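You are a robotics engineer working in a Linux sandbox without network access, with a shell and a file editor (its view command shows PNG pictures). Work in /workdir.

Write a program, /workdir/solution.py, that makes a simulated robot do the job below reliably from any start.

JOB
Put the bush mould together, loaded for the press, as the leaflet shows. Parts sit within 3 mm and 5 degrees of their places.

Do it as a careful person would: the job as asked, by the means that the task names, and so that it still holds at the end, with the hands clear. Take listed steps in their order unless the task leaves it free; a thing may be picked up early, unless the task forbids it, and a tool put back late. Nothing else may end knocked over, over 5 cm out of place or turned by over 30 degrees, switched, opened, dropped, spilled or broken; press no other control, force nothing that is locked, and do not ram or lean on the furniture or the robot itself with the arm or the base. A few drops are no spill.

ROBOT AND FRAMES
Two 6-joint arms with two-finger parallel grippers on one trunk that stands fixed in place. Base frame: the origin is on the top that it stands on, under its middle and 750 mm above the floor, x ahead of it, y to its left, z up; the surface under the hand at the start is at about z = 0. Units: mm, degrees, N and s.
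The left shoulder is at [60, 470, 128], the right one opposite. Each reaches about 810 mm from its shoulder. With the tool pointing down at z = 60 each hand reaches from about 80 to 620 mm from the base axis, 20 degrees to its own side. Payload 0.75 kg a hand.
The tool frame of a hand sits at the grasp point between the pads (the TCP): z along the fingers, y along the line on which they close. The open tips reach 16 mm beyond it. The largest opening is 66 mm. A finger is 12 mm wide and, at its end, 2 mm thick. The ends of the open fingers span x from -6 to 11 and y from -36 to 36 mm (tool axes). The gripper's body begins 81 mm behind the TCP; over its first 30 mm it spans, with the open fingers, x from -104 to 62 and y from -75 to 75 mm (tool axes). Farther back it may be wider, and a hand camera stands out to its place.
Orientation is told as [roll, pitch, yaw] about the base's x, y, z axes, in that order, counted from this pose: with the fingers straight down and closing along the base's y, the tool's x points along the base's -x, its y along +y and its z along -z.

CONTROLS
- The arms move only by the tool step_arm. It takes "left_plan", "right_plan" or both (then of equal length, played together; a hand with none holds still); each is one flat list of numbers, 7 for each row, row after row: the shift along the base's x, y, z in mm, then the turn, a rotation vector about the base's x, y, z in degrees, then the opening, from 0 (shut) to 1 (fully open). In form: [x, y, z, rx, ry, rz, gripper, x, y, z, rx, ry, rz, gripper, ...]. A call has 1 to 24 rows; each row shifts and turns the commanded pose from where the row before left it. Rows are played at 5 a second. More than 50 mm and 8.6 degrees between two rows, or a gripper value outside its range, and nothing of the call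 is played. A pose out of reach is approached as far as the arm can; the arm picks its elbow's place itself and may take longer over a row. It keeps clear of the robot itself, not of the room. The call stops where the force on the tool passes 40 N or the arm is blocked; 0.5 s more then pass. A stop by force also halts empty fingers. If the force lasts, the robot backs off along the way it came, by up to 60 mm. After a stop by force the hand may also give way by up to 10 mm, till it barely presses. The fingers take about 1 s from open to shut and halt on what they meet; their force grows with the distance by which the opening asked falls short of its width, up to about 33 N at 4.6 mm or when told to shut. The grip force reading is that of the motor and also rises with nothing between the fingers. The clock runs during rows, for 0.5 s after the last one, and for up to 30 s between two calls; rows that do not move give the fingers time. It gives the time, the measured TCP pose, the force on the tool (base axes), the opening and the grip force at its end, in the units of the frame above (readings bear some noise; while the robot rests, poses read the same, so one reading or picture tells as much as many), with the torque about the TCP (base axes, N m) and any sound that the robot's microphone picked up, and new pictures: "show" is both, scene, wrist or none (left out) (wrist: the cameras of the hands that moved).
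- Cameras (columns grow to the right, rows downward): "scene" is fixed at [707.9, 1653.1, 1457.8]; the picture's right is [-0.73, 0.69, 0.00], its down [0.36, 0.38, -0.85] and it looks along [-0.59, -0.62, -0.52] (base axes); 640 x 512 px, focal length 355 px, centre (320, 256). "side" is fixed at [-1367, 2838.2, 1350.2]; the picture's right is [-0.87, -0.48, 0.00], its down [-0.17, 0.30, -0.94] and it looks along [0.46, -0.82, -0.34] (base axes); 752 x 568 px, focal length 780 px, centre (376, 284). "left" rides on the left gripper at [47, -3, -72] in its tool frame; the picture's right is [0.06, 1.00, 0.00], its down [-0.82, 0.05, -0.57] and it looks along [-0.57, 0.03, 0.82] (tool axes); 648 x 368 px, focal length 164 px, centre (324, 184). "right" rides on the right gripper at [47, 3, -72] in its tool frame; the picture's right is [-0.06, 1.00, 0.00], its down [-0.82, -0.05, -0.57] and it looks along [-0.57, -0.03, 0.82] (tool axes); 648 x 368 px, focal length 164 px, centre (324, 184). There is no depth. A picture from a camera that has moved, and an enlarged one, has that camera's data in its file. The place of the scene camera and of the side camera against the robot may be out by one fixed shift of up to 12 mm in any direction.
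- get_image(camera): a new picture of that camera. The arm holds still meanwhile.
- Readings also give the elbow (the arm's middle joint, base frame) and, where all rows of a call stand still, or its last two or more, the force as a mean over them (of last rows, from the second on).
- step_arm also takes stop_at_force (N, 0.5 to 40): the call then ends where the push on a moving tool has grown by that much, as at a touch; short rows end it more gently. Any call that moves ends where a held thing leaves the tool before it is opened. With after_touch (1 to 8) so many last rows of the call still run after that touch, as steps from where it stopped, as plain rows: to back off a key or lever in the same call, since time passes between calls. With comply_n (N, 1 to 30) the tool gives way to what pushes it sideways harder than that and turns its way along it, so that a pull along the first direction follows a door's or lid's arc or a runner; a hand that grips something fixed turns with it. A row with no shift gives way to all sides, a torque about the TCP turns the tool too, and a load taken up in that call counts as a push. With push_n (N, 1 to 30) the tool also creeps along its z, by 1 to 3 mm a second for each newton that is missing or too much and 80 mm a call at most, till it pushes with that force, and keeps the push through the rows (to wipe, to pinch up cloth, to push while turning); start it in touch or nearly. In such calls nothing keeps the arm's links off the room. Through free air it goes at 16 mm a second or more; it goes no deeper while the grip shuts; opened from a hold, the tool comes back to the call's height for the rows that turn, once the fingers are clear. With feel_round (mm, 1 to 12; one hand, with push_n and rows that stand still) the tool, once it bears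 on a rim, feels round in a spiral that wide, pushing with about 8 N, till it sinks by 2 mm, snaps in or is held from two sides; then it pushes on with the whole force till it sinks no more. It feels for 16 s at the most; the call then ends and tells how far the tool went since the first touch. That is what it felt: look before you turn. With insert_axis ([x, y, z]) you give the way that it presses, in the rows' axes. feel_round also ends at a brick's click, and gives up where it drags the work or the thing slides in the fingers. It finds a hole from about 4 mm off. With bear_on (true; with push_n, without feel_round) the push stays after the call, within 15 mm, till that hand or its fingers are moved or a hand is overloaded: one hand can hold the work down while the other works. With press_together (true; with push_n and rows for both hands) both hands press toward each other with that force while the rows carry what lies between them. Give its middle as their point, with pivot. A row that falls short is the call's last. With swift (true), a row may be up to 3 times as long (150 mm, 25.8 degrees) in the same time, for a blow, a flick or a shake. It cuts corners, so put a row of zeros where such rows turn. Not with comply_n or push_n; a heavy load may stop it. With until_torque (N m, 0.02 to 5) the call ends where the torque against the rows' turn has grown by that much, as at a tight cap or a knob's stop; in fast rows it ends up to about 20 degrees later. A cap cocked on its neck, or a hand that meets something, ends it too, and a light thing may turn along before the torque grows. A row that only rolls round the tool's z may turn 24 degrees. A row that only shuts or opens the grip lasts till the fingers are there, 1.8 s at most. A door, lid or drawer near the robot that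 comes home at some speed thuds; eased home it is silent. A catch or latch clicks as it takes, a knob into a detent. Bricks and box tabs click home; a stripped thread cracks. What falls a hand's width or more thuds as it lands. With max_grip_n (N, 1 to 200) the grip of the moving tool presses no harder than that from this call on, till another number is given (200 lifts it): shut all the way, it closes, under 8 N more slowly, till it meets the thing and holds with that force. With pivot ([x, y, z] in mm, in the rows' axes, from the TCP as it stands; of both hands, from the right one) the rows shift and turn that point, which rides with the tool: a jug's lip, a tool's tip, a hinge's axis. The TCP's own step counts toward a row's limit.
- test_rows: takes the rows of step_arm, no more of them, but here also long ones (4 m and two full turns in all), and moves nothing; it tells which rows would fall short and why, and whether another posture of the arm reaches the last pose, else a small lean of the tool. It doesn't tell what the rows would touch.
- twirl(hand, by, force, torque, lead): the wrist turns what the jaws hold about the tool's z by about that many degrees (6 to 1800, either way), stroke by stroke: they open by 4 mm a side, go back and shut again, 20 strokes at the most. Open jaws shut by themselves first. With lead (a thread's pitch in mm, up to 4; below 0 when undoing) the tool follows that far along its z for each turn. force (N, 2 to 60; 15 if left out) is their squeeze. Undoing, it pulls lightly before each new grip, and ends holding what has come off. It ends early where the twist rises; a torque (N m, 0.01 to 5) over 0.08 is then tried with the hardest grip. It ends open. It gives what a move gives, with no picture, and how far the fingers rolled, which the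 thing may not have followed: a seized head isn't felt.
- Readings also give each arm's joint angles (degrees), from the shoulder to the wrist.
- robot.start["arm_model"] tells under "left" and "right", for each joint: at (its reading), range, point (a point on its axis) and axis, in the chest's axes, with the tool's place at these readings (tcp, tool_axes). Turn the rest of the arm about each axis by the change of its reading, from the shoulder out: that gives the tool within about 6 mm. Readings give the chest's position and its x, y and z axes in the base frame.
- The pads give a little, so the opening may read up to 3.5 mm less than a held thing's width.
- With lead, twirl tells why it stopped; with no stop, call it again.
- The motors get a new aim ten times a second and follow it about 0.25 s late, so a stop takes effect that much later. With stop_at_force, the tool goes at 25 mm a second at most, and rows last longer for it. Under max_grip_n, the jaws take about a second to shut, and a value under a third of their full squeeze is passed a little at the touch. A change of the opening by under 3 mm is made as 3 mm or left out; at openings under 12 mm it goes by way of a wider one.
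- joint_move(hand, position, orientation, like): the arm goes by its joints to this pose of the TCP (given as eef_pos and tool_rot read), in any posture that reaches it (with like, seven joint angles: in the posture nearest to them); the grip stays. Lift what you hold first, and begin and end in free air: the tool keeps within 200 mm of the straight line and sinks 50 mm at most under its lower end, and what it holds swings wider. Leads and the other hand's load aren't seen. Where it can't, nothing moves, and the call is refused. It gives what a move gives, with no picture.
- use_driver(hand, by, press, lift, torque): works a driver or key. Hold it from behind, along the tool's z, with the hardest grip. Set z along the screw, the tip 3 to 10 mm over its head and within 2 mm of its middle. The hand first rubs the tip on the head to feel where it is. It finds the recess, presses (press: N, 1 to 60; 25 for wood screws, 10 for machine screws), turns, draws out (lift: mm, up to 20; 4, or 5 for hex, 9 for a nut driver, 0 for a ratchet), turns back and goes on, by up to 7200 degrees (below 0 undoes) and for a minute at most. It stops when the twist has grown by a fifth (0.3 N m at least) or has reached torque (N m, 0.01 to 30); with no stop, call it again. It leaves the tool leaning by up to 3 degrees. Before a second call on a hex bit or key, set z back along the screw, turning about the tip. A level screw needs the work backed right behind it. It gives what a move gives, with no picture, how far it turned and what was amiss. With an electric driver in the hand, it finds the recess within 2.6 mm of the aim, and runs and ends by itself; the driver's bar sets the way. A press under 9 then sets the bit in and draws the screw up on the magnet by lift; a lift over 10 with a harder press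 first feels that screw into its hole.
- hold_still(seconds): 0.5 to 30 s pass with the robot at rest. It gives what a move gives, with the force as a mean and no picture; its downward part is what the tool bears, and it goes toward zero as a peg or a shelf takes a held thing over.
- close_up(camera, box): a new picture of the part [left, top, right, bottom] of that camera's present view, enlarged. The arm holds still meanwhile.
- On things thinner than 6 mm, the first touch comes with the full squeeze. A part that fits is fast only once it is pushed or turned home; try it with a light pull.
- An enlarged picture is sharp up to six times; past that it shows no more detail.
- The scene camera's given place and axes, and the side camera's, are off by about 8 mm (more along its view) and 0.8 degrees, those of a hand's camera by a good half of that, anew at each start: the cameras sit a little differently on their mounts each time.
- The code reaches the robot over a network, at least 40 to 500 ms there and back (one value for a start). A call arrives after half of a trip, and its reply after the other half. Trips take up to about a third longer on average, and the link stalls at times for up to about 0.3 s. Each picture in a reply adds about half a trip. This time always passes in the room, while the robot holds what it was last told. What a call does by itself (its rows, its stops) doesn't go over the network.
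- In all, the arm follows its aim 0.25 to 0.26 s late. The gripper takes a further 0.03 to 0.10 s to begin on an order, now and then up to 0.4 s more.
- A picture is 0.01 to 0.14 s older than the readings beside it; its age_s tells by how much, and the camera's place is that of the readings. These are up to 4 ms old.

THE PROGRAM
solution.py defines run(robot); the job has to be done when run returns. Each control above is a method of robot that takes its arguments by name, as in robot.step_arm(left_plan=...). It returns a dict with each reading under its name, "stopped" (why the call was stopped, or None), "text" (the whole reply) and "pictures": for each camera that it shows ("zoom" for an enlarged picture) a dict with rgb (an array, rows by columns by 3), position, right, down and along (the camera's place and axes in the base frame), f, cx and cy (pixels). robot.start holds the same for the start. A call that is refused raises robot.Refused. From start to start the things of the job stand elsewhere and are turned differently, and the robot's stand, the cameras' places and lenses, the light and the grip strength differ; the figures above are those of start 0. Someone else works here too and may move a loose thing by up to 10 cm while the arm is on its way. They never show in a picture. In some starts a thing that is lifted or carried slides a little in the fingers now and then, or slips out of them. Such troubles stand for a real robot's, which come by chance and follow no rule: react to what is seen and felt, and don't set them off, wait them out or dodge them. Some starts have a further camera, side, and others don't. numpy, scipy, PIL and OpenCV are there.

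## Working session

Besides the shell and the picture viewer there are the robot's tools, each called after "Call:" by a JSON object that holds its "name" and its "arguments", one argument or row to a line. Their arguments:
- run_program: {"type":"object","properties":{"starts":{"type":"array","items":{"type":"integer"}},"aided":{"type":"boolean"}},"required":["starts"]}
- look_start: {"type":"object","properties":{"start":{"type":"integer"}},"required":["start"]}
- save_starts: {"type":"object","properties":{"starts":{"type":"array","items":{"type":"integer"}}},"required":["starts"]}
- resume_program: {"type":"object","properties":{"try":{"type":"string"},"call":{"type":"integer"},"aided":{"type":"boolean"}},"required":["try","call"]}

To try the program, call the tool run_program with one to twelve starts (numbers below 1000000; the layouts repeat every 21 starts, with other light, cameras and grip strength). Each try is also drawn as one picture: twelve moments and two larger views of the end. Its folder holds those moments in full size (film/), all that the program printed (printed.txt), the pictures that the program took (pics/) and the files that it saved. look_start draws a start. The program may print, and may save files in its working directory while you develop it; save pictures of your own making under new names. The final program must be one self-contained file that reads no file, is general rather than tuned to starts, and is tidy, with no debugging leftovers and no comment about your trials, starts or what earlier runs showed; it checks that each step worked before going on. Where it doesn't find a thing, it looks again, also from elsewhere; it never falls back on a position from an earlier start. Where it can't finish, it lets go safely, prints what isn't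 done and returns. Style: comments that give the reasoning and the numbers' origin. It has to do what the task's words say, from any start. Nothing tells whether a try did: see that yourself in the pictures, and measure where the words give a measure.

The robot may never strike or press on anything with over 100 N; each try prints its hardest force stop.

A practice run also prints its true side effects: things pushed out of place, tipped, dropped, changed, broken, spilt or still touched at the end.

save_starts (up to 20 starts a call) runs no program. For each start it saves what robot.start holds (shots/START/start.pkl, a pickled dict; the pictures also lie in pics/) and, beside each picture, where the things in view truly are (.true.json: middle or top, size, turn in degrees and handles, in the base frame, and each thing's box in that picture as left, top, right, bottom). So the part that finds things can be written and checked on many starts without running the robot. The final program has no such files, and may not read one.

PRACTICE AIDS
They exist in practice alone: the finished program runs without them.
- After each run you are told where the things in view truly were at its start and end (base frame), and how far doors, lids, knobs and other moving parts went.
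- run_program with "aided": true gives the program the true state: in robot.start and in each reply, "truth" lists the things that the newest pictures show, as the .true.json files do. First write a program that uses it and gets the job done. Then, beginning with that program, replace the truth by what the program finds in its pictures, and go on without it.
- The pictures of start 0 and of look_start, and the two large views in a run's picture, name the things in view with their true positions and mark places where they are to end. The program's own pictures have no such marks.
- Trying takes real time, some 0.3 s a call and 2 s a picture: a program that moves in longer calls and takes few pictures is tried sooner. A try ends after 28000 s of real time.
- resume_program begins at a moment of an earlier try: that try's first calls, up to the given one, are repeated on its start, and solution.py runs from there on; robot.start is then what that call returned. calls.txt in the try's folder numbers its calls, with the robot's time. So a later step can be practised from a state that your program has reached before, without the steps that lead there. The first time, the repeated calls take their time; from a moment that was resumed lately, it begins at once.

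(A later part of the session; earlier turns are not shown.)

View /tmp/v.png

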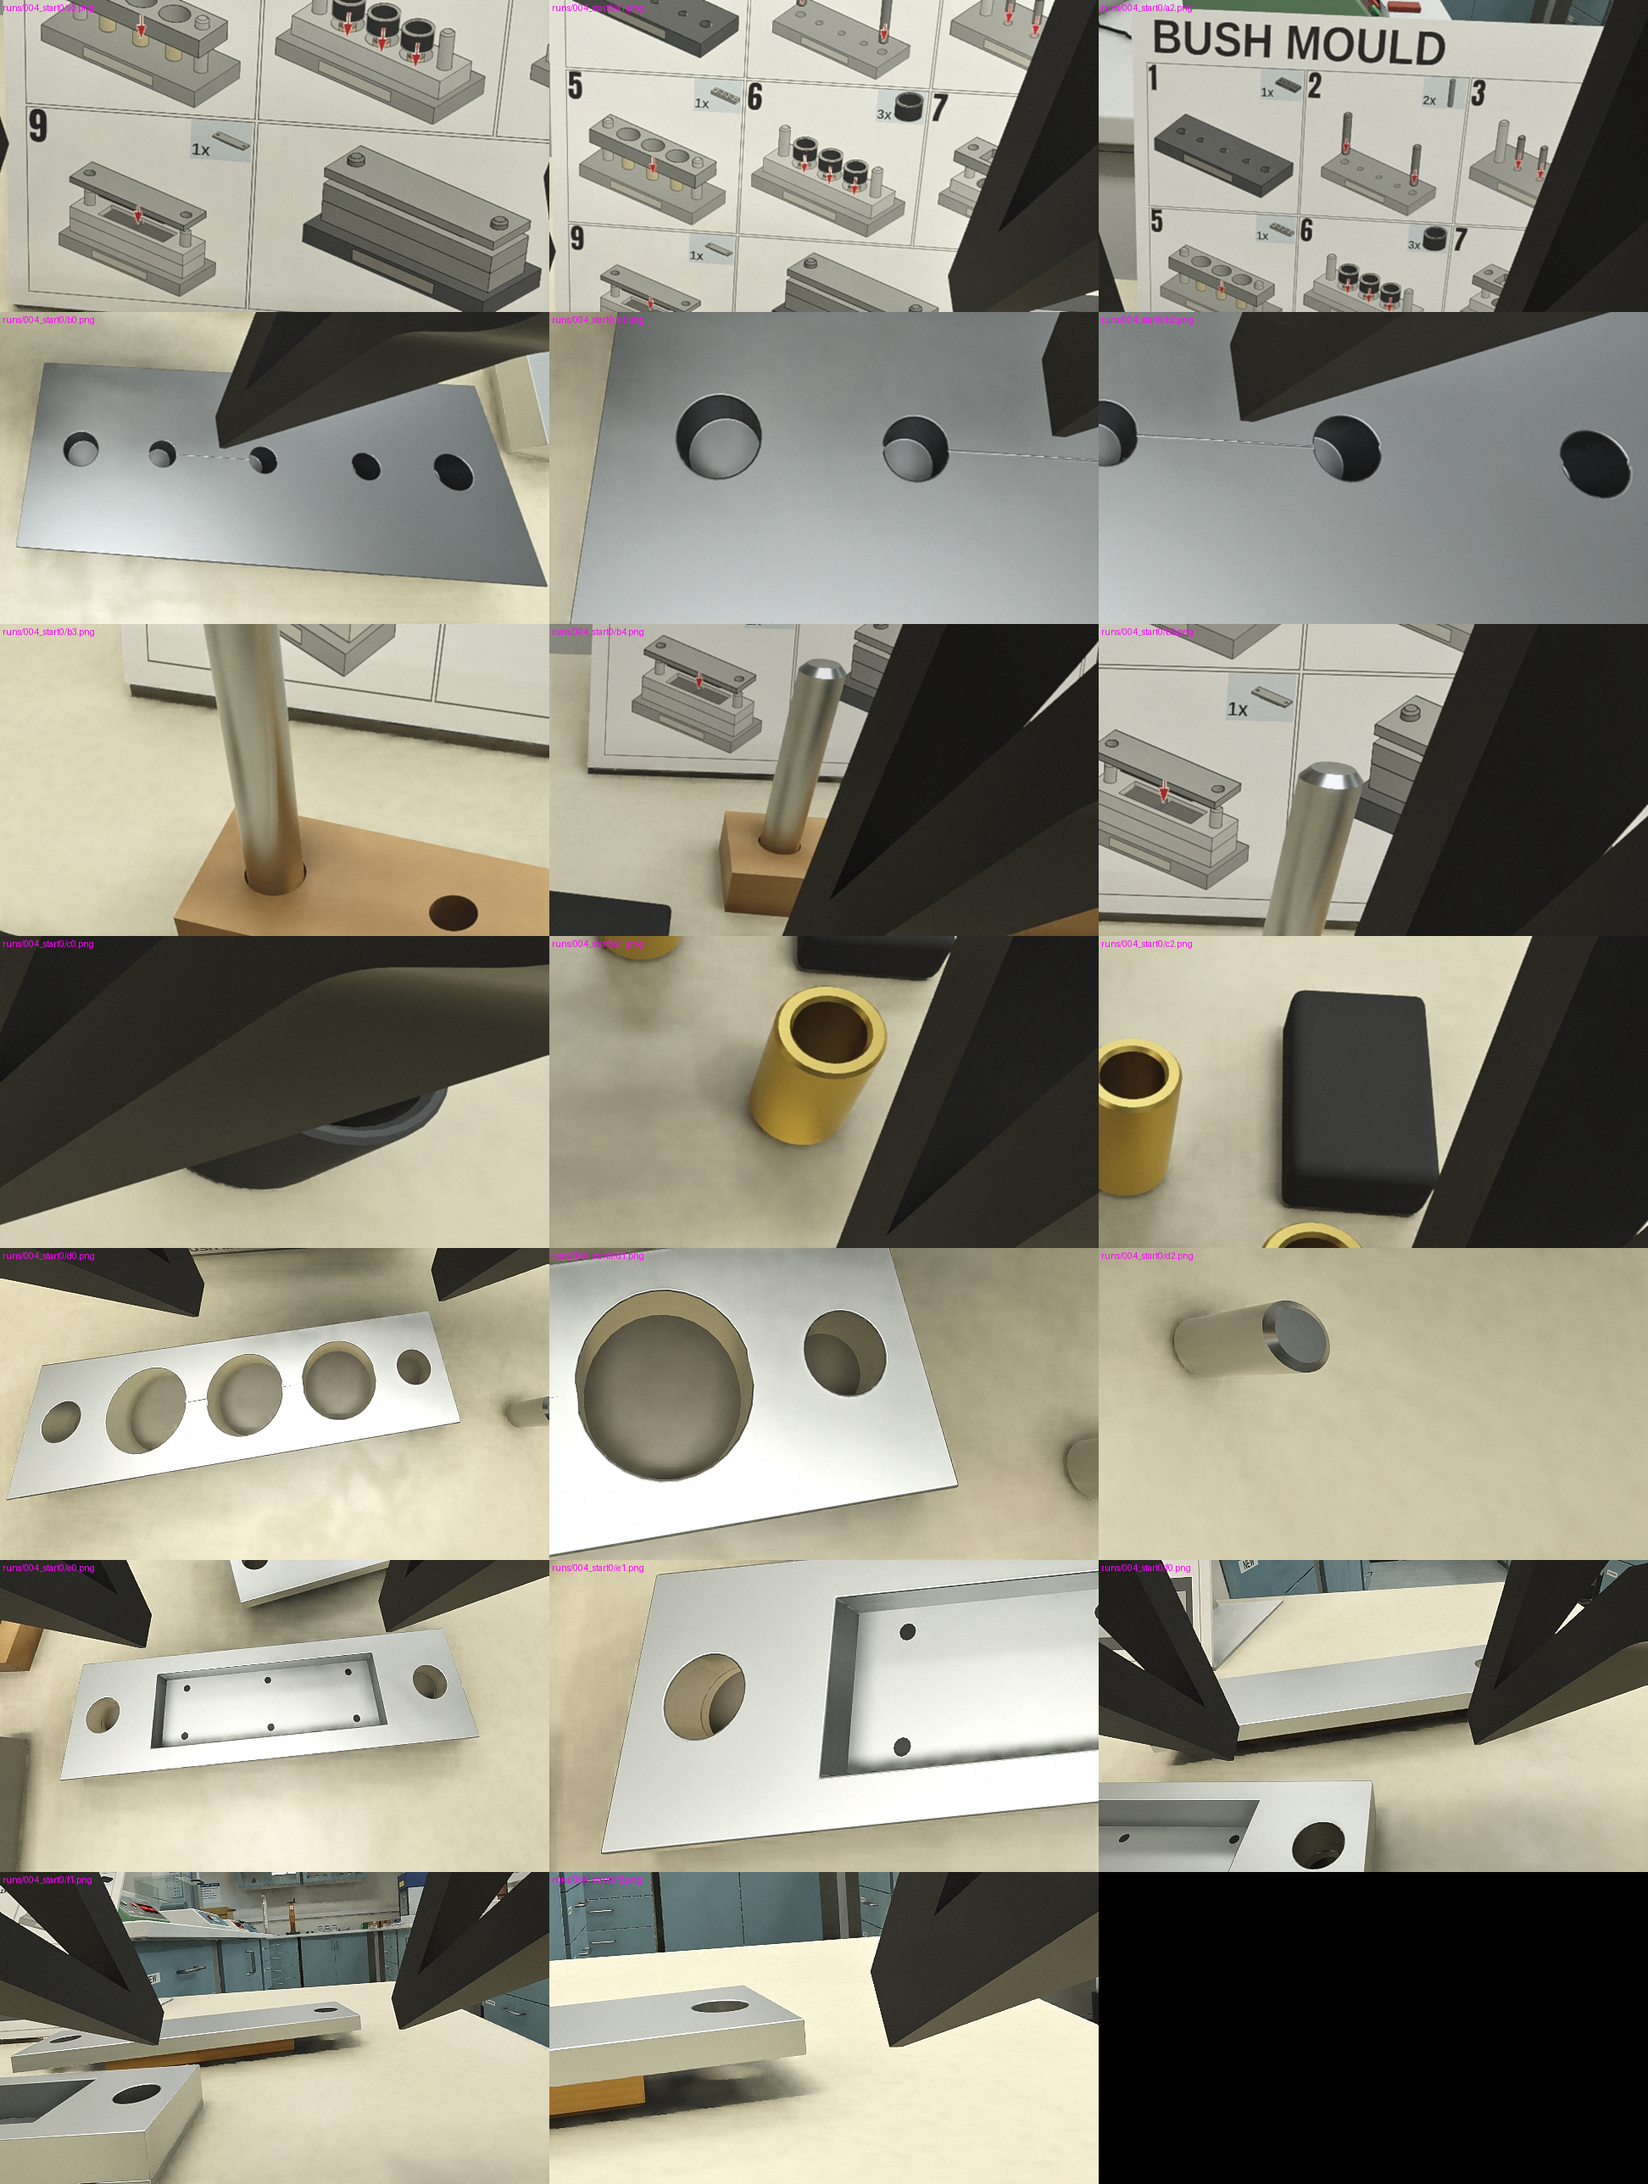

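```bash
cd /workdir; mkdir -p dev; cat > dev/exp_head.py <<'EOF'
import numpy as np, pickle, time, os
from scipy.spatial.transform import Rotation as Rot
R0=np.diag([-1.,1,-1])
def rmat(rpy): return Rot.from_euler('xyz',rpy,degrees=True).as_matrix()@R0
LOG=[]
def strip(r): return {k:v for k,v in r.items()}
class H:
    def __init__(s,robot,name):
        s.r=robot; s.n=name; s.p=np.array(robot.start[name+"_eef_pos"]); s.R=rmat(robot.start[name+"_tool_rot"]); s.g=1; s.last=robot.start
    def go(s,p,rpy,show=None,still=2,tag='',step=35,**k2):
        p=np.array(p,float); R=rmat(rpy) if np.ndim(rpy)==1 else rpy
        rv=Rot.from_matrix(R@s.R.T).as_rotvec(degrees=True)
        n=int(max(1,np.ceil(np.linalg.norm(p-s.p)/step),np.ceil(np.linalg.norm(rv)/7)))
        row=list((p-s.p)/n)+list(rv/n)+[s.g]
        while n>0:
            k=min(n,24-still); n-=k
            kw={s.n+"_plan":[float(v) for v in row*k+[0,0,0,0,0,0,s.g]*still]}
            if show and n==0: kw["show"]=show
            r=s.r.step_arm(**kw,**k2)
        s.p=p;s.R=R; s.last=r
        LOG.append(dict(kind='move',arm=s.n,p=p.copy(),R=R.copy(),r=strip(r),tag=tag))
        e=np.array(r[s.n+"_eef_pos"])-p
        if r["stopped"] or np.linalg.norm(e)>20:
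            print("SHORT",s.n,p,r["text"].split("\n")[-3:],r["stopped"])
            s.p=np.array(r[s.n+"_eef_pos"]); s.R=rmat(r[s.n+"_tool_rot"])
        return r
    def cam(s):
        R=rmat(s.last[s.n+"_tool_rot"]); p=np.array(s.last[s.n+"_eef_pos"])
        st=s.r.start; Rs=rmat(st[s.n+"_tool_rot"]); ps=np.array(st[s.n+"_eef_pos"]); c=st["pictures"][s.n]
        C=R@Rs.T@np.array([c["right"],c["down"],c["along"]]).T
        return p+R@Rs.T@(c["position"]-ps),C
    def zoom(s,pts,margin=15,tag=''):
        p,C=s.cam(); d=(np.array(pts,float)-p)@C
        uv=d[:,:2]/d[:,2:]*163.5+[324,184]
        lo=np.maximum(uv.min(0)-margin,0); hi=np.minimum(uv.max(0)+margin,[648,368])
        if (hi-lo).min()<10: return None
        r=s.r.close_up(camera=s.n,box=[int(lo[0]),int(lo[1]),int(hi[0]),int(hi[1])])
        LOG.append(dict(kind='pic',arm=s.n,pic=r["pictures"]["zoom"],r=strip(s.last),tag=tag,truth=r.get("truth")))
        return r
def thing(robot,name):
    return [t for t in robot.start["truth"] if t["name"]==name]
def corners(t,z=None):
    a=np.radians(t["yaw"]);c=t["centre"];L,W,Hh=t["size"]
    return np.array([[c[0]+i*L/2*np.cos(a)-j*W/2*np.sin(a),c[1]+i*L/2*np.sin(a)+j*W/2*np.cos(a),t["foot_top_z"][1]] for i in(1,-1) for j in (1,-1)])
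def save(robot):
    pickle.dump(dict(start=robot.start,log=LOG),open("log.pkl","wb"))
EOF
cat dev/exp_head.py - > solution.py <<'EOF'
def run(robot):
    t0=time.time()
    print(os.getcwd(), os.cpu_count())
    rng=np.random.default_rng(1)
    A={n:H(robot,n) for n in("left","right")}
    base=thing(robot,"mould base")[0]; B=corners(base)
    for n,sg,o in(("left",1,"right"),("right",-1,"left")):
        A[o].go([280,-sg*380,230],[0,0,0])
        a=A[n]
        sh=np.array([60,470*sg,128.])
        k=0
        while k<22:
            p=np.array([rng.uniform(120,400),sg*rng.uniform(-60,260),rng.uniform(125,200)])
            rpy=[rng.uniform(-15,15),rng.uniform(-25,12),sg*rng.uniform(-130,50)]
            R=rmat(rpy); w=p-200*R[:,2]
            if np.linalg.norm(w-sh)>585: continue
            c=p+R@[47,0,-72]; d=(B-c)@R
            al=d@[-0.57,0,.82]; v=d@[-0.82,0,-.57]/al*163.5+184; u=d[:,1]/al*163.5+324
            if al.min()<30 or v.min()<12 or v.max()>175 or u.min()<20 or u.max()>628: continue
            k+=1
            a.go(p,rpy,tag='cal'); a.zoom(B,tag='cal')
        print("t",time.time()-t0)
        # friction
        p=np.array([280,sg*20,140.]); rpy=[0,-10,-sg*70]
        a.go(p,rpy,tag='fr')
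        for ax in range(3):
            for d in [2]*7+[-2]*9:
                p=p.copy(); p[ax]+=d; a.go(p,rpy,tag='fr',still=1)
        print("t",time.time()-t0)
    save(robot)
EOF
```

```text
(no output)
```

Call:
{"name": "run_program", "arguments": {
  "starts": [1,3],
  "aided": true
}}

```text
start 1: the program ran to its end; ended at 210 s after 188 calls; force stops 0; side effects: none; picture: runs/005_start1/film.png
truly, at the start (base frame, mm): mould base middle [290.0, -30.0, 12.0], turned -90.0 degrees; guide pin middle [415.0, 74.0, 50.0], turned -90.0 degrees; guide pin middle [415.0, -134.0, 50.0], turned -90.0 degrees; core pin middle [149.0, 221.0, 20.0], turned 40.0 degrees; inner tube middle [392.0, 156.0, 12.0], turned -160.0 degrees; outer shell middle [333.0, 135.0, 12.0], turned 89.0 degrees; core pin middle [259.0, 166.0, 20.0], turned 63.0 degrees; inner tube middle [209.0, 244.0, 12.0], turned 16.0 degrees; outer shell middle [375.0, 248.0, 12.0], turned 104.0 degrees; core pin middle [363.0, -17.0, 20.0], turned -93.0 degrees; inner tube middle [157.0, 131.0, 12.0], turned -51.0 degrees; outer shell middle [440.0, 340.0, 12.0], turned -17.0 degrees; cavity plate middle [90.0, -205.0, 12.0], turned 119.0 degrees; pot plate middle [341.0, -302.0, 10.0], turned -99.0 degrees; rubber charge middle [126.0, 22.0, 6.0], turned 176.0 degrees; rubber charge middle [459.0, 226.0, 6.0], turned -43.0 degrees
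truly, at the end (base frame, mm): mould base middle [290.0, -30.0, 12.0], turned -90.0 degrees; guide pin middle [415.0, 74.0, 50.0], turned -90.0 degrees; guide pin middle [415.0, -134.0, 50.0], turned -90.0 degrees; core pin middle [149.0, 221.0, 20.0], turned 40.0 degrees; inner tube middle [392.0, 156.0, 12.0], turned -160.0 degrees; outer shell middle [333.0, 135.0, 12.0], turned 89.0 degrees; core pin middle [259.0, 166.0, 20.0], turned 63.0 degrees; inner tube middle [209.0, 244.0, 12.0], turned 16.0 degrees; outer shell middle [375.0, 248.0, 12.0], turned 104.0 degrees; core pin middle [363.0, -17.0, 20.0], turned -93.0 degrees; inner tube middle [157.0, 131.0, 12.0], turned -51.0 degrees; outer shell middle [440.0, 340.0, 12.0], turned -17.0 degrees; cavity plate middle [90.0, -205.0, 12.0], turned 119.0 degrees; pot plate middle [341.0, -302.0, 10.0], turned -99.0 degrees; rubber charge middle [126.0, 22.0, 6.0], turned 176.0 degrees; rubber charge middle [459.0, 226.0, 6.0], turned -43.0 degrees
/workdir/runs/005_start1 2
t 46.00251269340515
t 81.35760641098022
t 125.84691500663757
t 164.14916062355042

start 3: the program ran to its end; ended at 258 s after 188 calls; force stops 0; side effects: none; picture: runs/005_start3/film.png
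truly, at the start (base frame, mm): mould base middle [307.0, -39.0, 12.0], turned -80.0 degrees; guide pin middle [415.0, 74.0, 50.0], turned -90.0 degrees; guide pin middle [415.0, -134.0, 50.0], turned -90.0 degrees; core pin middle [278.0, 242.0, 20.0], turned -14.0 degrees; inner tube middle [395.0, 128.0, 12.0], turned 54.0 degrees; outer shell middle [324.0, 161.0, 12.0], turned 5.0 degrees; core pin middle [280.0, 150.0, 20.0], turned -66.0 degrees; inner tube middle [389.0, 200.0, 12.0], turned 102.0 degrees; outer shell middle [141.0, 4.0, 12.0], turned -147.0 degrees; core pin middle [80.0, -8.0, 20.0], turned -7.0 degrees; inner tube middle [470.0, 18.0, 12.0], turned 174.0 degrees; outer shell middle [193.0, 147.0, 12.0], turned 12.0 degrees; cavity plate middle [130.0, -224.0, 12.0], turned -175.0 degrees; pot plate middle [338.0, -404.0, 10.0], turned 88.0 degrees; rubber charge middle [347.0, 287.0, 6.0], turned 108.0 degrees; rubber charge middle [185.0, 77.0, 6.0], turned 50.0 degrees
truly, at the end (base frame, mm): mould base middle [307.0, -39.0, 12.0], turned -80.0 degrees; guide pin middle [415.0, 74.0, 50.0], turned -90.0 degrees; guide pin middle [415.0, -134.0, 50.0], turned -90.0 degrees; core pin middle [278.0, 242.0, 20.0], turned -14.0 degrees; inner tube middle [395.0, 128.0, 12.0], turned 54.0 degrees; outer shell middle [324.0, 161.0, 12.0], turned 5.0 degrees; core pin middle [280.0, 150.0, 20.0], turned -66.0 degrees; inner tube middle [389.0, 200.0, 12.0], turned 102.0 degrees; outer shell middle [141.0, 4.0, 12.0], turned -147.0 degrees; core pin middle [80.0, -8.0, 20.0], turned -7.0 degrees; inner tube middle [470.0, 18.0, 12.0], turned 174.0 degrees; outer shell middle [193.0, 147.0, 12.0], turned 12.0 degrees; cavity plate middle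 [130.0, -224.0, 12.0], turned -175.0 degrees; pot plate middle [338.0, -404.0, 10.0], turned 88.0 degrees; rubber charge middle [347.0, 287.0, 6.0], turned 108.0 degrees; rubber charge middle [185.0, 77.0, 6.0], turned 50.0 degrees
/workdir/runs/005_start3 2
t 52.70289611816406
t 93.87358975410461
t 151.75573015213013
t 198.94432663917542
```

```bash
cd /workdir; cat > dev/an1.py <<'EOF'
import pickle,numpy as np,sys
from scipy.spatial.transform import Rotation as Rot
np.set_printoptions(precision=2,suppress=True,linewidth=200)
R0=np.diag([-1.,1,-1])
def rmat(rpy): return Rot.from_euler('xyz',rpy,degrees=True).as_matrix()@R0
D=pickle.load(open(sys.argv[1],'rb'))
st=D['start']
J=[0,1,3,4,5,6]
def fk(n,q):
    m=st['arm_model'][n]
    R=np.eye(3);t=np.zeros(3)
    for j in J:
        ax=np.array(m['axis'][j]);ax=ax/np.linalg.norm(ax);pt=np.array(m['point'][j])
        Rj=Rot.from_rotvec(ax*np.radians(q[j]-m['at'][j])).as_matrix()
        t=t+R@(pt-Rj@pt);R=R@Rj
    return R@np.array(m['tcp'])+t+[0,0,128],R@np.array(m['tool_axes']).T
def ik(n,p,R,q):
    q=np.array(q,float)
    for it in range(6):
        p0,R0_=fk(n,q);Jm=np.zeros((6,6))
        for i,j in enumerate(J):
            q2=q.copy();q2[j]+=.01;p1,R1=fk(n,q2);Jm[:,i]=np.r_[p1-p0,Rot.from_matrix(R1@R0_.T).as_rotvec()]/.01
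        q[J]+=np.linalg.solve(Jm,np.r_[p-p0,Rot.from_matrix(R@R0_.T).as_rotvec()])
    return q
qp=None
for e in D['log']:
    if e['kind']!='move':continue
    n=e['arm'];r=e['r'];q=np.array(r[n+'_joint angles']);p,R=fk(n,q)
    qc=ik(n,e['p'],e['R'],q)
    print(n[0],e['tag'],e['p'].round(0),'err',np.array(r[n+'_eef_pos'])-e['p'],'fk',np.linalg.norm(p-r[n+'_eef_pos']).round(1),'q-qc',(q-qc)[J],'dq',(q-qp)[J].round(1) if qp is not None else '', 'F',r[n+'_contact_force'])
    qp=q
EOF
python3 dev/an1.py runs/005_start1/log.pkl | head -75
```

```text
r  [ 280. -380.  230.] err [1.4 1.  6.4] fk 0.2 q-qc [-0.35  0.26 -1.41  0.58  1.01 -0.4 ] dq  F [4.7, 2.2, 1.2]
l cal [286.  23. 188.] err [-3.22  2.17  0.11] fk 0.6 q-qc [ 0.51 -0.82  1.45 -0.58 -0.51  0.27] dq [ 44.1  50.3 -52.5  -7.    0.7  49.1] F [-3.5, 8.9, -2.6]
l cal [196. 124. 185.] err [-1.6  -0.63 -0.51] fk 0.4 q-qc [ 0.72  0.78 -0.76 -0.71  1.28  0.44] dq [ 11.2 -28.2  42.   -9.8 -16.3  26.9] F [0.3, -6.6, 1.9]
l cal [253.  35. 168.] err [-2.29  3.59 -1.26] fk 0.1 q-qc [ 0.07 -0.61  1.04  0.09 -0.23  0.03] dq [ -7.7  10.8  -9.5   7.  -16.1 -61.4] F [-3.1, 5.7, -1.4]
l cal [297. 202. 195.] err [ 1.21 -2.2  -1.67] fk 0.3 q-qc [ 0.63  0.55 -0.47 -0.92 -0.11  0.92] dq [-26.2 -13.    9.5  19.   17.8  15.4] F [4.3, -5.0, 0.4]
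l cal [188.  34. 197.] err [-0.94  3.93  0.82] fk 0.1 q-qc [ 0.36 -0.65  0.87 -0.77  0.08  0.25] dq [ 36.4  15.8 -20.4 -23.9   2.8  28.3] F [-0.9, 7.7, -4.0]
l cal [249. 160. 190.] err [ 1.57 -1.18 -1.7 ] fk 0.3 q-qc [ 0.29  0.44 -0.18 -0.66 -0.17  0.66] dq [-22.3 -13.   17.6  16.2  -0.4 -16.9] F [3.1, -6.6, -0.1]
l cal [272. 140. 169.] err [ 0.05  0.43 -0.65] fk 0.3 q-qc [ 0.39  0.23 -0.28 -1.04  0.41  0.92] dq [ -2.1  -0.2   4.9   2.  -14.2  -3.9] F [3.3, -4.7, 1.1]
l cal [150. 175. 151.] err [-0.36 -1.94  3.81] fk 0.1 q-qc [ 0.63  0.5  -1.1  -0.71  1.41  0.74] dq [ 32.4 -13.6  20.1 -29.8  -1.8  51.2] F [0.5, -7.1, 0.3]
l cal [290.   9. 177.] err [-0.54  0.88  1.6 ] fk 0.4 q-qc [ 0.18 -0.42  0.33 -0.54 -0.17  0.72] dq [-26.8  39.5 -59.   32.5  17.9 -61.7] F [-5.0, 7.7, -3.4]
l cal [272. 151. 134.] err [-0.65 -0.65 -1.22] fk 0.3 q-qc [ 0.64  0.54 -0.69 -1.1   0.73  1.35] dq [-11.4 -22.   41.5   8.1 -15.6  14.3] F [4.7, -4.5, -0.6]
l cal [352. 239. 197.] err [-2.72 -0.51 -0.05] fk 0.4 q-qc [ 0.19 -0.34  0.41  0.13 -0.02  0.19] dq [-13.1  -0.4 -13.3 -10.7  20.  -41.5] F [-4.5, 3.6, -3.1]
l cal [278. 177. 196.] err [ 0.81 -2.56 -1.19] fk 0.3 q-qc [ 0.34  0.85 -0.72 -0.39  0.37  0.41] dq [ 18.5  -7.7  10.2  -6.8 -14.   38.6] F [3.7, -4.9, 1.1]
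l cal [144.  87. 167.] err [-1.27  2.47  0.55] fk 0.3 q-qc [ 0.5  -0.12  0.33 -0.73  0.56  0.26] dq [ 34.9  14.   -9.2 -21.5  12.2  42.7] F [0.3, 5.3, -2.0]
l cal [244. 131. 193.] err [-0.96 -1.07 -2.59] fk 0.3 q-qc [ 0.57  0.54 -0.17 -0.75  0.21  0.77] dq [-24.3 -11.4   7.4  16.3 -14.2 -45.2] F [2.6, -5.5, 1.7]
l cal [225.  28. 176.] err [-0.81  1.68 -1.81] fk 0.1 q-qc [ 0.32 -0.13  0.58 -0.71 -0.12  0.35] dq [  8.2  17.9 -20.6  -2.3   5.2  17.3] F [-1.8, 7.4, -1.8]
l cal [210.  11. 197.] err [-0.35  0.34 -6.57] fk 0.6 q-qc [ 0.26  0.92 -0.   -0.61  0.56  0.23] dq [  7.6   0.1  -0.2 -14.2  -1.4  19. ] F [0.4, 2.9, -1.9]
l cal [257.  86. 166.] err [-0.59 -0.59 -3.4 ] fk 0.7 q-qc [ 0.23  0.51  0.05 -0.54  0.05  0.42] dq [-13.  -13.4  22.8  10.1 -18.3 -48.3] F [1.9, -7.3, 1.0]
l cal [258.  13. 159.] err [-1.24  3.6  -1.28] fk 0.6 q-qc [ 0.21 -0.73  1.3  -0.64 -0.66  0.4 ] dq [  0.   14.3 -20.5   9.4  10.    8.6] F [-2.2, 7.3, -1.9]
l cal [336. 160. 165.] err [ 0.49 -1.04 -3.45] fk 0.3 q-qc [-0.01  0.71 -0.36  0.09  0.33  0.2 ] dq [-18.8 -13.9  18.1   2.1  -2.9 -29.3] F [4.3, -5.9, 2.0]
l cal [157.  47. 183.] err [-1.02  2.68 -0.65] fk 0.1 q-qc [ 0.47 -0.1   0.45 -0.76  0.49  0.06] dq [ 38.7   7.3 -11.1 -22.4  14.6  80.9] F [0.7, 6.8, -2.9]
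l cal [255.  30. 178.] err [-1.54  2.65 -1.36] fk 0.3 q-qc [ 0.43 -0.14  0.6  -0.86  0.27  0.34] dq [-17.9  11.  -18.1  15.2   6.9 -18.5] F [-2.8, 7.5, -3.3]
l cal [276. 186. 163.] err [-0.14 -0.33  1.5 ] fk 0.3 q-qc [ 0.24  0.13 -0.44 -0.37  0.62  0.33] dq [-15.1 -33.7  47.9   4.6 -32.7 -53.4] F [3.9, -4.8, 1.6]
l fr [280.  20. 140.] err [1.5 1.4 0.4] fk 0.6 q-qc [-0.4   0.16 -0.29  0.51  0.62 -0.27] dq [  7.9  34.9 -42.8   7.   20.3 -41.1] F [-3.6, 7.0, -1.8]
l fr [282.  20. 140.] err [-0.6  1.2  0.5] fk 0.0 q-qc [-0.18 -0.02 -0.1   0.48  0.51 -0.34] dq [ 0.   0.  -0.1  0.   0.  -0.3] F [-2.8, 6.1, -1.4]
l fr [284.  20. 140.] err [-2.4  0.9  0.2] fk 0.5 q-qc [-0.06 -0.1   0.09  0.54  0.4  -0.22] dq [-0.1  0.1 -0.1  0.1  0.  -0.1] F [-3.8, 6.4, -1.3]
l fr [286.  20. 140.] err [-1.8  1.8 -0.1] fk 0.4 q-qc [-0.15 -0.19  0.29  0.5   0.38 -0.29] dq [-0.3  0.1 -0.1  0.   0.1 -0.3] F [-3.7, 7.4, -2.4]
l fr [288.  20. 140.] err [-2.5  1.3 -0.1] fk 0.4 q-qc [-0.03 -0.18  0.29  0.46  0.27 -0.27] dq [-0.1  0.2 -0.3  0.   0.  -0.2] F [-4.4, 6.8, -1.4]
l fr [290.  20. 140.] err [-2.5  1.2 -0.2] fk 0.1 q-qc [-0.01 -0.17  0.29  0.52  0.25 -0.25] dq [-0.2  0.2 -0.3  0.1  0.1 -0.2] F [-4.2, 7.0, -2.0]
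l fr [292.  20. 140.] err [-2.5  2.   0.5] fk 0.6 q-qc [-0.1  -0.36  0.39  0.48  0.33 -0.22] dq [-0.3  0.  -0.2  0.   0.2 -0.2] F [-3.5, 7.5, -1.9]
l fr [294.  20. 140.] err [-2.9  1.2  0. ] fk 0.4 q-qc [ 0.02 -0.26  0.3   0.55  0.31 -0.1 ] dq [-0.1  0.3 -0.4  0.1  0.1 -0.1] F [-4.7, 7.1, -2.7]
l fr [292.  20. 140.] err [-0.8  1.1  0.1] fk 0.6 q-qc [-0.2   0.04 -0.01  0.58  0.43 -0.32] dq [0.  0.1 0.  0.  0.  0. ] F [-1.1, 2.2, 0.5]
l fr [290.  20. 140.] err [1.2 1.1 0. ] fk 0.5 q-qc [-0.41  0.23 -0.31  0.62  0.55 -0.55] dq [0. 0. 0. 0. 0. 0.] F [0.8, -1.5, 1.8]
l fr [288.  20. 140.] err [ 1.4  0.8 -1.1] fk 0.5 q-qc [-0.43  0.42 -0.41  0.66  0.57 -0.57] dq [ 0.2  0.   0.2  0.  -0.1  0.2] F [2.8, -4.1, 1.6]
l fr [286.  20. 140.] err [ 1.4  0.6 -2.2] fk 0.5 q-qc [-0.45  0.61 -0.51  0.7   0.58 -0.59] dq [ 0.2  0.   0.2  0.  -0.1  0.2] F [3.0, -4.5, 1.7]
l fr [284.  20. 140.] err [ 1.1 -0.1 -3. ] fk 0.3 q-qc [-0.36  0.7  -0.61  0.74  0.7  -0.52] dq [ 0.3 -0.1  0.2  0.   0.   0.3] F [3.3, -5.8, 1.7]
l fr [282.  20. 140.] err [ 0.1 -0.1 -4.8] fk 0.3 q-qc [-0.28  0.88 -0.6   0.68  0.71 -0.44] dq [ 0.3  0.   0.3 -0.1 -0.1  0.3] F [3.9, -6.7, 1.2]
l fr [280.  20. 140.] err [ 0.8  0.2 -6.6] fk 0.5 q-qc [-0.4   1.06 -0.49  0.71  0.72 -0.47] dq [ 0.1  0.   0.4  0.  -0.1  0.2] F [4.2, -7.5, 1.3]
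l fr [278.  20. 140.] err [ 1.2  0.4 -7.7] fk 0.2 q-qc [-0.42  1.25 -0.58  0.75  0.73 -0.49] dq [ 0.2  0.   0.2  0.  -0.1  0.2] F [4.4, -7.8, 1.0]
l fr [276.  20. 140.] err [ 1.7  0.8 -9.2] fk 0.3 q-qc [-0.44  1.33 -0.46  0.69  0.63 -0.52] dq [ 0.2 -0.1  0.4 -0.1 -0.2  0.2] F [3.9, -8.7, 0.4]
l fr [276.  22. 140.] err [ 0.7  0.3 -9.3] fk 0.6 q-qc [-0.33  1.39 -0.43  0.67  0.54 -0.41] dq [ 0.  -0.3  0.6  0.  -0.3  0. ] F [4.7, -8.9, 1.2]
l fr [276.  24. 140.] err [-0.3  0.  -9.6] fk 0.3 q-qc [-0.22  1.25 -0.29  0.65  0.54 -0.29] dq [ 0.  -0.5  0.7  0.  -0.2  0. ] F [4.0, -9.5, 1.2]
l fr [276.  26. 140.] err [-0.9 -0.4 -9. ] fk 0.5 q-qc [-0.11  1.31 -0.35  0.63  0.54 -0.27] dq [ 0.  -0.3  0.5  0.  -0.2 -0.1] F [4.7, -9.3, 0.8]
l fr [276.  28. 140.] err [-1.5 -1.3 -8.7] fk 0.4 q-qc [-0.    1.37 -0.51  0.61  0.53 -0.15] dq [ 0.  -0.3  0.4  0.  -0.2  0. ] F [4.4, -8.8, 0.9]
l fr [276.  30. 140.] err [-1.3 -1.  -8.3] fk 0.5 q-qc [ 0.01  1.32 -0.56  0.59  0.72 -0.22] dq [-0.1 -0.4  0.5  0.   0.  -0.2] F [4.0, -8.9, 0.0]
l fr [276.  32. 140.] err [-1.7 -1.7 -9.1] fk 0.3 q-qc [ 0.02  1.48 -0.7   0.56  0.71 -0.2 ] dq [-0.1 -0.2  0.4  0.  -0.2 -0.1] F [4.1, -8.9, 0.1]
l fr [276.  34. 140.] err [-1.2 -1.1 -8.6] fk 0.4 q-qc [-0.06  1.33 -0.54  0.54  0.7  -0.28] dq [-0.2 -0.5  0.7  0.  -0.2 -0.2] F [4.9, -10.1, 1.8]
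l fr [276.  32. 140.] err [-1.1  1.  -8.5] fk 0.2 q-qc [-0.18  0.98 -0.    0.56  0.41 -0.4 ] dq [ 0.   0.   0.   0.  -0.1  0. ] F [0.1, -2.4, -0.8]
l fr [276.  30. 140.] err [-0.9  2.7 -8.1] fk 0.3 q-qc [-0.29  0.62  0.44  0.59  0.22 -0.52] dq [ 0.   0.  -0.1  0.   0.   0. ] F [-1.4, 1.8, -3.1]
l fr [276.  28. 140.] err [-0.1  2.8 -5.3] fk 0.3 q-qc [-0.4   0.27  0.49  0.61  0.13 -0.55] dq [ 0.   0.  -0.5  0.   0.1  0.1] F [-2.9, 5.0, -2.4]
l fr [276.  26. 140.] err [-0.5  2.7 -2. ] fk 0.5 q-qc [-0.31 -0.09  0.55  0.63  0.14 -0.47] dq [ 0.2  0.  -0.5  0.   0.2  0.2] F [-3.0, 6.0, -2.3]
l fr [276.  24. 140.] err [0.4 2.4 0.1] fk 0.3 q-qc [-0.42 -0.25  0.31  0.65  0.24 -0.49] dq [ 0.   0.2 -0.8  0.   0.3  0.1] F [-2.6, 7.8, -2.4]
l fr [276.  22. 140.] err [-0.3  2.3  0. ] fk 0.3 q-qc [-0.33 -0.21  0.27  0.67  0.24 -0.51] dq [ 0.2  0.4 -0.6  0.   0.2  0.1] F [-3.5, 8.2, -2.4]
l fr [276.  20. 140.] err [0.  2.4 0. ] fk 0.5 q-qc [-0.34 -0.17  0.24  0.69  0.23 -0.42] dq [ 0.1  0.4 -0.6  0.   0.2  0.2] F [-4.5, 7.5, -1.8]
l fr [276.  18. 140.] err [0.7 2.2 0.1] fk 0.4 q-qc [-0.45 -0.14  0.12  0.71  0.43 -0.54] dq [ 0.   0.4 -0.7  0.   0.4  0. ] F [-3.1, 6.8, -1.0]
l fr [276.  16. 140.] err [0.5 3.3 0.2] fk 0.3 q-qc [-0.46 -0.31  0.4   0.73  0.32 -0.56] dq [ 0.1  0.2 -0.3  0.   0.1  0.1] F [-4.8, 8.0, -3.5]
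l fr [276.  16. 142.] err [ 0.2  3.1 -0.8] fk 0.3 q-qc [-0.46 -0.15  0.39  0.74  0.26 -0.56] dq [ 0.   0.1 -0.3  0.   0.3  0. ] F [-3.8, 6.5, -2.1]
l fr [276.  16. 144.] err [0.2 1.8 0.2] fk 0.1 q-qc [-0.36 -0.09  0.08  0.64  0.31 -0.47] dq [ 0.1  0.  -0.6 -0.1  0.4  0.1] F [-3.5, 6.7, -2.6]
l fr [276.  16. 146.] err [ 0.   2.2 -1.4] fk 0.1 q-qc [-0.36 -0.04  0.28  0.64  0.26 -0.48] dq [ 0.   0.  -0.1  0.   0.3  0. ] F [-2.6, 6.8, -3.4]
l fr [276.  16. 148.] err [-0.2  2.6 -2.4] fk 0.2 q-qc [-0.36  0.02  0.38  0.64  0.2  -0.48] dq [ 0.   0.  -0.2  0.   0.3  0. ] F [-2.9, 5.4, -2.9]
l fr [276.  16. 150.] err [-0.2  2.5 -3. ] fk 0.4 q-qc [-0.36  0.07  0.39  0.65  0.35 -0.49] dq [ 0.   0.  -0.3  0.   0.5  0. ] F [-2.7, 5.8, -2.4]
l fr [276.  16. 152.] err [-0.2  2.2 -2.5] fk 0.4 q-qc [-0.36  0.12  0.2   0.65  0.29 -0.5 ] dq [ 0.   0.  -0.5  0.   0.3  0. ] F [-2.6, 5.1, -2.6]
l fr [276.  16. 154.] err [-0.1  2.1 -3.1] fk 0.5 q-qc [-0.36  0.16  0.31  0.65  0.33 -0.5 ] dq [ 0.   0.  -0.2  0.   0.4  0. ] F [-1.8, 5.6, -2.8]
l fr [276.  16. 152.] err [ 0.  2. -1.] fk 0.3 q-qc [-0.36  0.12 -0.1   0.65  0.69 -0.5 ] dq [ 0.   0.  -0.1  0.   0.   0. ] F [-1.3, 2.7, -1.3]
l fr [276.  16. 150.] err [0.6 0.6 1. ] fk 0.5 q-qc [-0.36  0.07 -0.41  0.65  0.65 -0.49] dq [ 0.   0.   0.   0.  -0.4  0. ] F [1.3, -1.6, 1.6]
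l fr [276.  16. 148.] err [0.9 0.3 2.8] fk 0.3 q-qc [-0.36  0.02 -0.62  0.64  0.7  -0.48] dq [ 0.   0.   0.1  0.  -0.3  0. ] F [2.0, -2.1, 2.3]
l fr [276.  16. 146.] err [0.7 0.7 2.4] fk 0.4 q-qc [-0.36  0.06 -0.52  0.64  0.76 -0.48] dq [ 0.   0.1  0.4  0.  -0.3  0. ] F [2.0, -2.5, 2.8]
l fr [276.  16. 144.] err [0.8 0.4 3.3] fk 0.7 q-qc [-0.36  0.01 -0.52  0.64  0.61 -0.37] dq [ 0.   0.   0.3  0.  -0.5  0.1] F [1.2, -1.8, 2.9]
l fr [276.  16. 142.] err [0.6 0.8 3.1] fk 0.3 q-qc [-0.36 -0.05 -0.51  0.64  0.66 -0.36] dq [ 0.   0.   0.3  0.  -0.3  0. ] F [0.8, -1.9, 2.0]
l fr [276.  16. 140.] err [0.3 0.9 2.9] fk 0.4 q-qc [-0.36 -0.11 -0.4   0.63  0.62 -0.36] dq [ 0.   0.   0.4  0.  -0.4  0. ] F [0.6, -1.3, 1.8]
l fr [276.  16. 138.] err [0.7 0.2 4.5] fk 0.7 q-qc [-0.36 -0.17 -0.49  0.63  0.67 -0.35] dq [ 0.   0.   0.2  0.  -0.3  0. ] F [0.7, -0.5, 3.5]
l fr [276.  16. 136.] err [0.3 0.9 3.7] fk 0.5 q-qc [-0.36 -0.24 -0.37  0.63  0.62 -0.34] dq [ 0.   0.   0.4  0.  -0.4  0. ] F [1.2, -1.8, 2.3]
l  [280. 380. 230.] err [ 2.5 -2.3  4.1] fk 0.3 q-qc [ 0.36  0.35 -1.12 -0.12  0.33  0.32] dq [-41.2 -45.4  35.6  -1.8  19.3  29. ] F [3.4, -1.9, 0.4]
r cal [ 264. -244.  198.] err [-0.63 -1.3   8.14] fk 0.3 q-qc [-0.46 -1.11 -0.56  0.68  0.61 -1.01] dq [ 30.9  -0.2   8.1  -9.5 -26.4  21.4] F [-0.2, -0.6, 3.1]
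r cal [211.  27. 199.] err [ 0.04 -2.3   3.22] fk 0.3 q-qc [ 0.03 -0.68  0.48 -0.2   0.02  0.25] dq [ 21.5  50.4 -63.5   4.6  24.2   6.5] F [-2.6, -9.2, -3.7]
```

```bash
cd /workdir; cat > dev/lib0.py <<'EOF'
import pickle,numpy as np,sys,cv2
from scipy.spatial.transform import Rotation as Rot
np.set_printoptions(precision=2,suppress=True,linewidth=200)
R0=np.diag([-1.,1,-1])
def rmat(rpy): return Rot.from_euler('xyz',rpy,degrees=True).as_matrix()@R0
def T(R,p):
    M=np.eye(4);M[:3,:3]=R;M[:3,3]=p;return M
def camT(pic):
    R=np.array([pic['right'],pic['down'],pic['along']]).T
    u,_,v=np.linalg.svd(R);return T(u@v,pic['position'])
def proj(pic,C,P):
    d=(P-C[:3,3])@C[:3,:3]
    return d[...,:2]/d[...,2:]*pic['f']+[pic['cx']-.5,pic['cy']-.5]
def Rz(a): return Rot.from_euler('z',a,degrees=True).as_matrix()
def tile(ims,cols):
    ims=list(ims)
    while len(ims)%cols: ims.append(np.zeros_like(ims[0]))
    return np.vstack([np.hstack(ims[i:i+cols]) for i in range(0,len(ims),cols)])
EOF
cat > dev/an2.py <<'EOF'
from lib0 import *
D=pickle.load(open(sys.argv[1],'rb'))
b=[t for t in D['start']['truth'] if t['name']=='mould base'][0]
B=T(Rz(b['yaw']),[*b['centre'][:2],24])
ims=[]
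for e in [e for e in D['log'] if e['kind']=='pic'][::3]:
    pic=e['pic'];im=pic['rgb'].copy()
    P=np.array([[110,45,0],[110,-45,0],[-110,-45,0],[-110,45,0]])@B[:3,:3].T+B[:3,3]
    uv=proj(pic,camT(pic),P)
    cv2.polylines(im,[uv.round().astype(np.int32)],True,(255,0,0))
    cv2.putText(im,e['arm']+' f=%d'%pic['f'],(5,20),0,.6,(255,0,255))
    ims.append(im)
cv2.imwrite('/tmp/v.png',tile(ims,3)[...,::-1])
EOF
python3 dev/an2.py runs/005_start1/log.pkl
```

```text
(no output)
```

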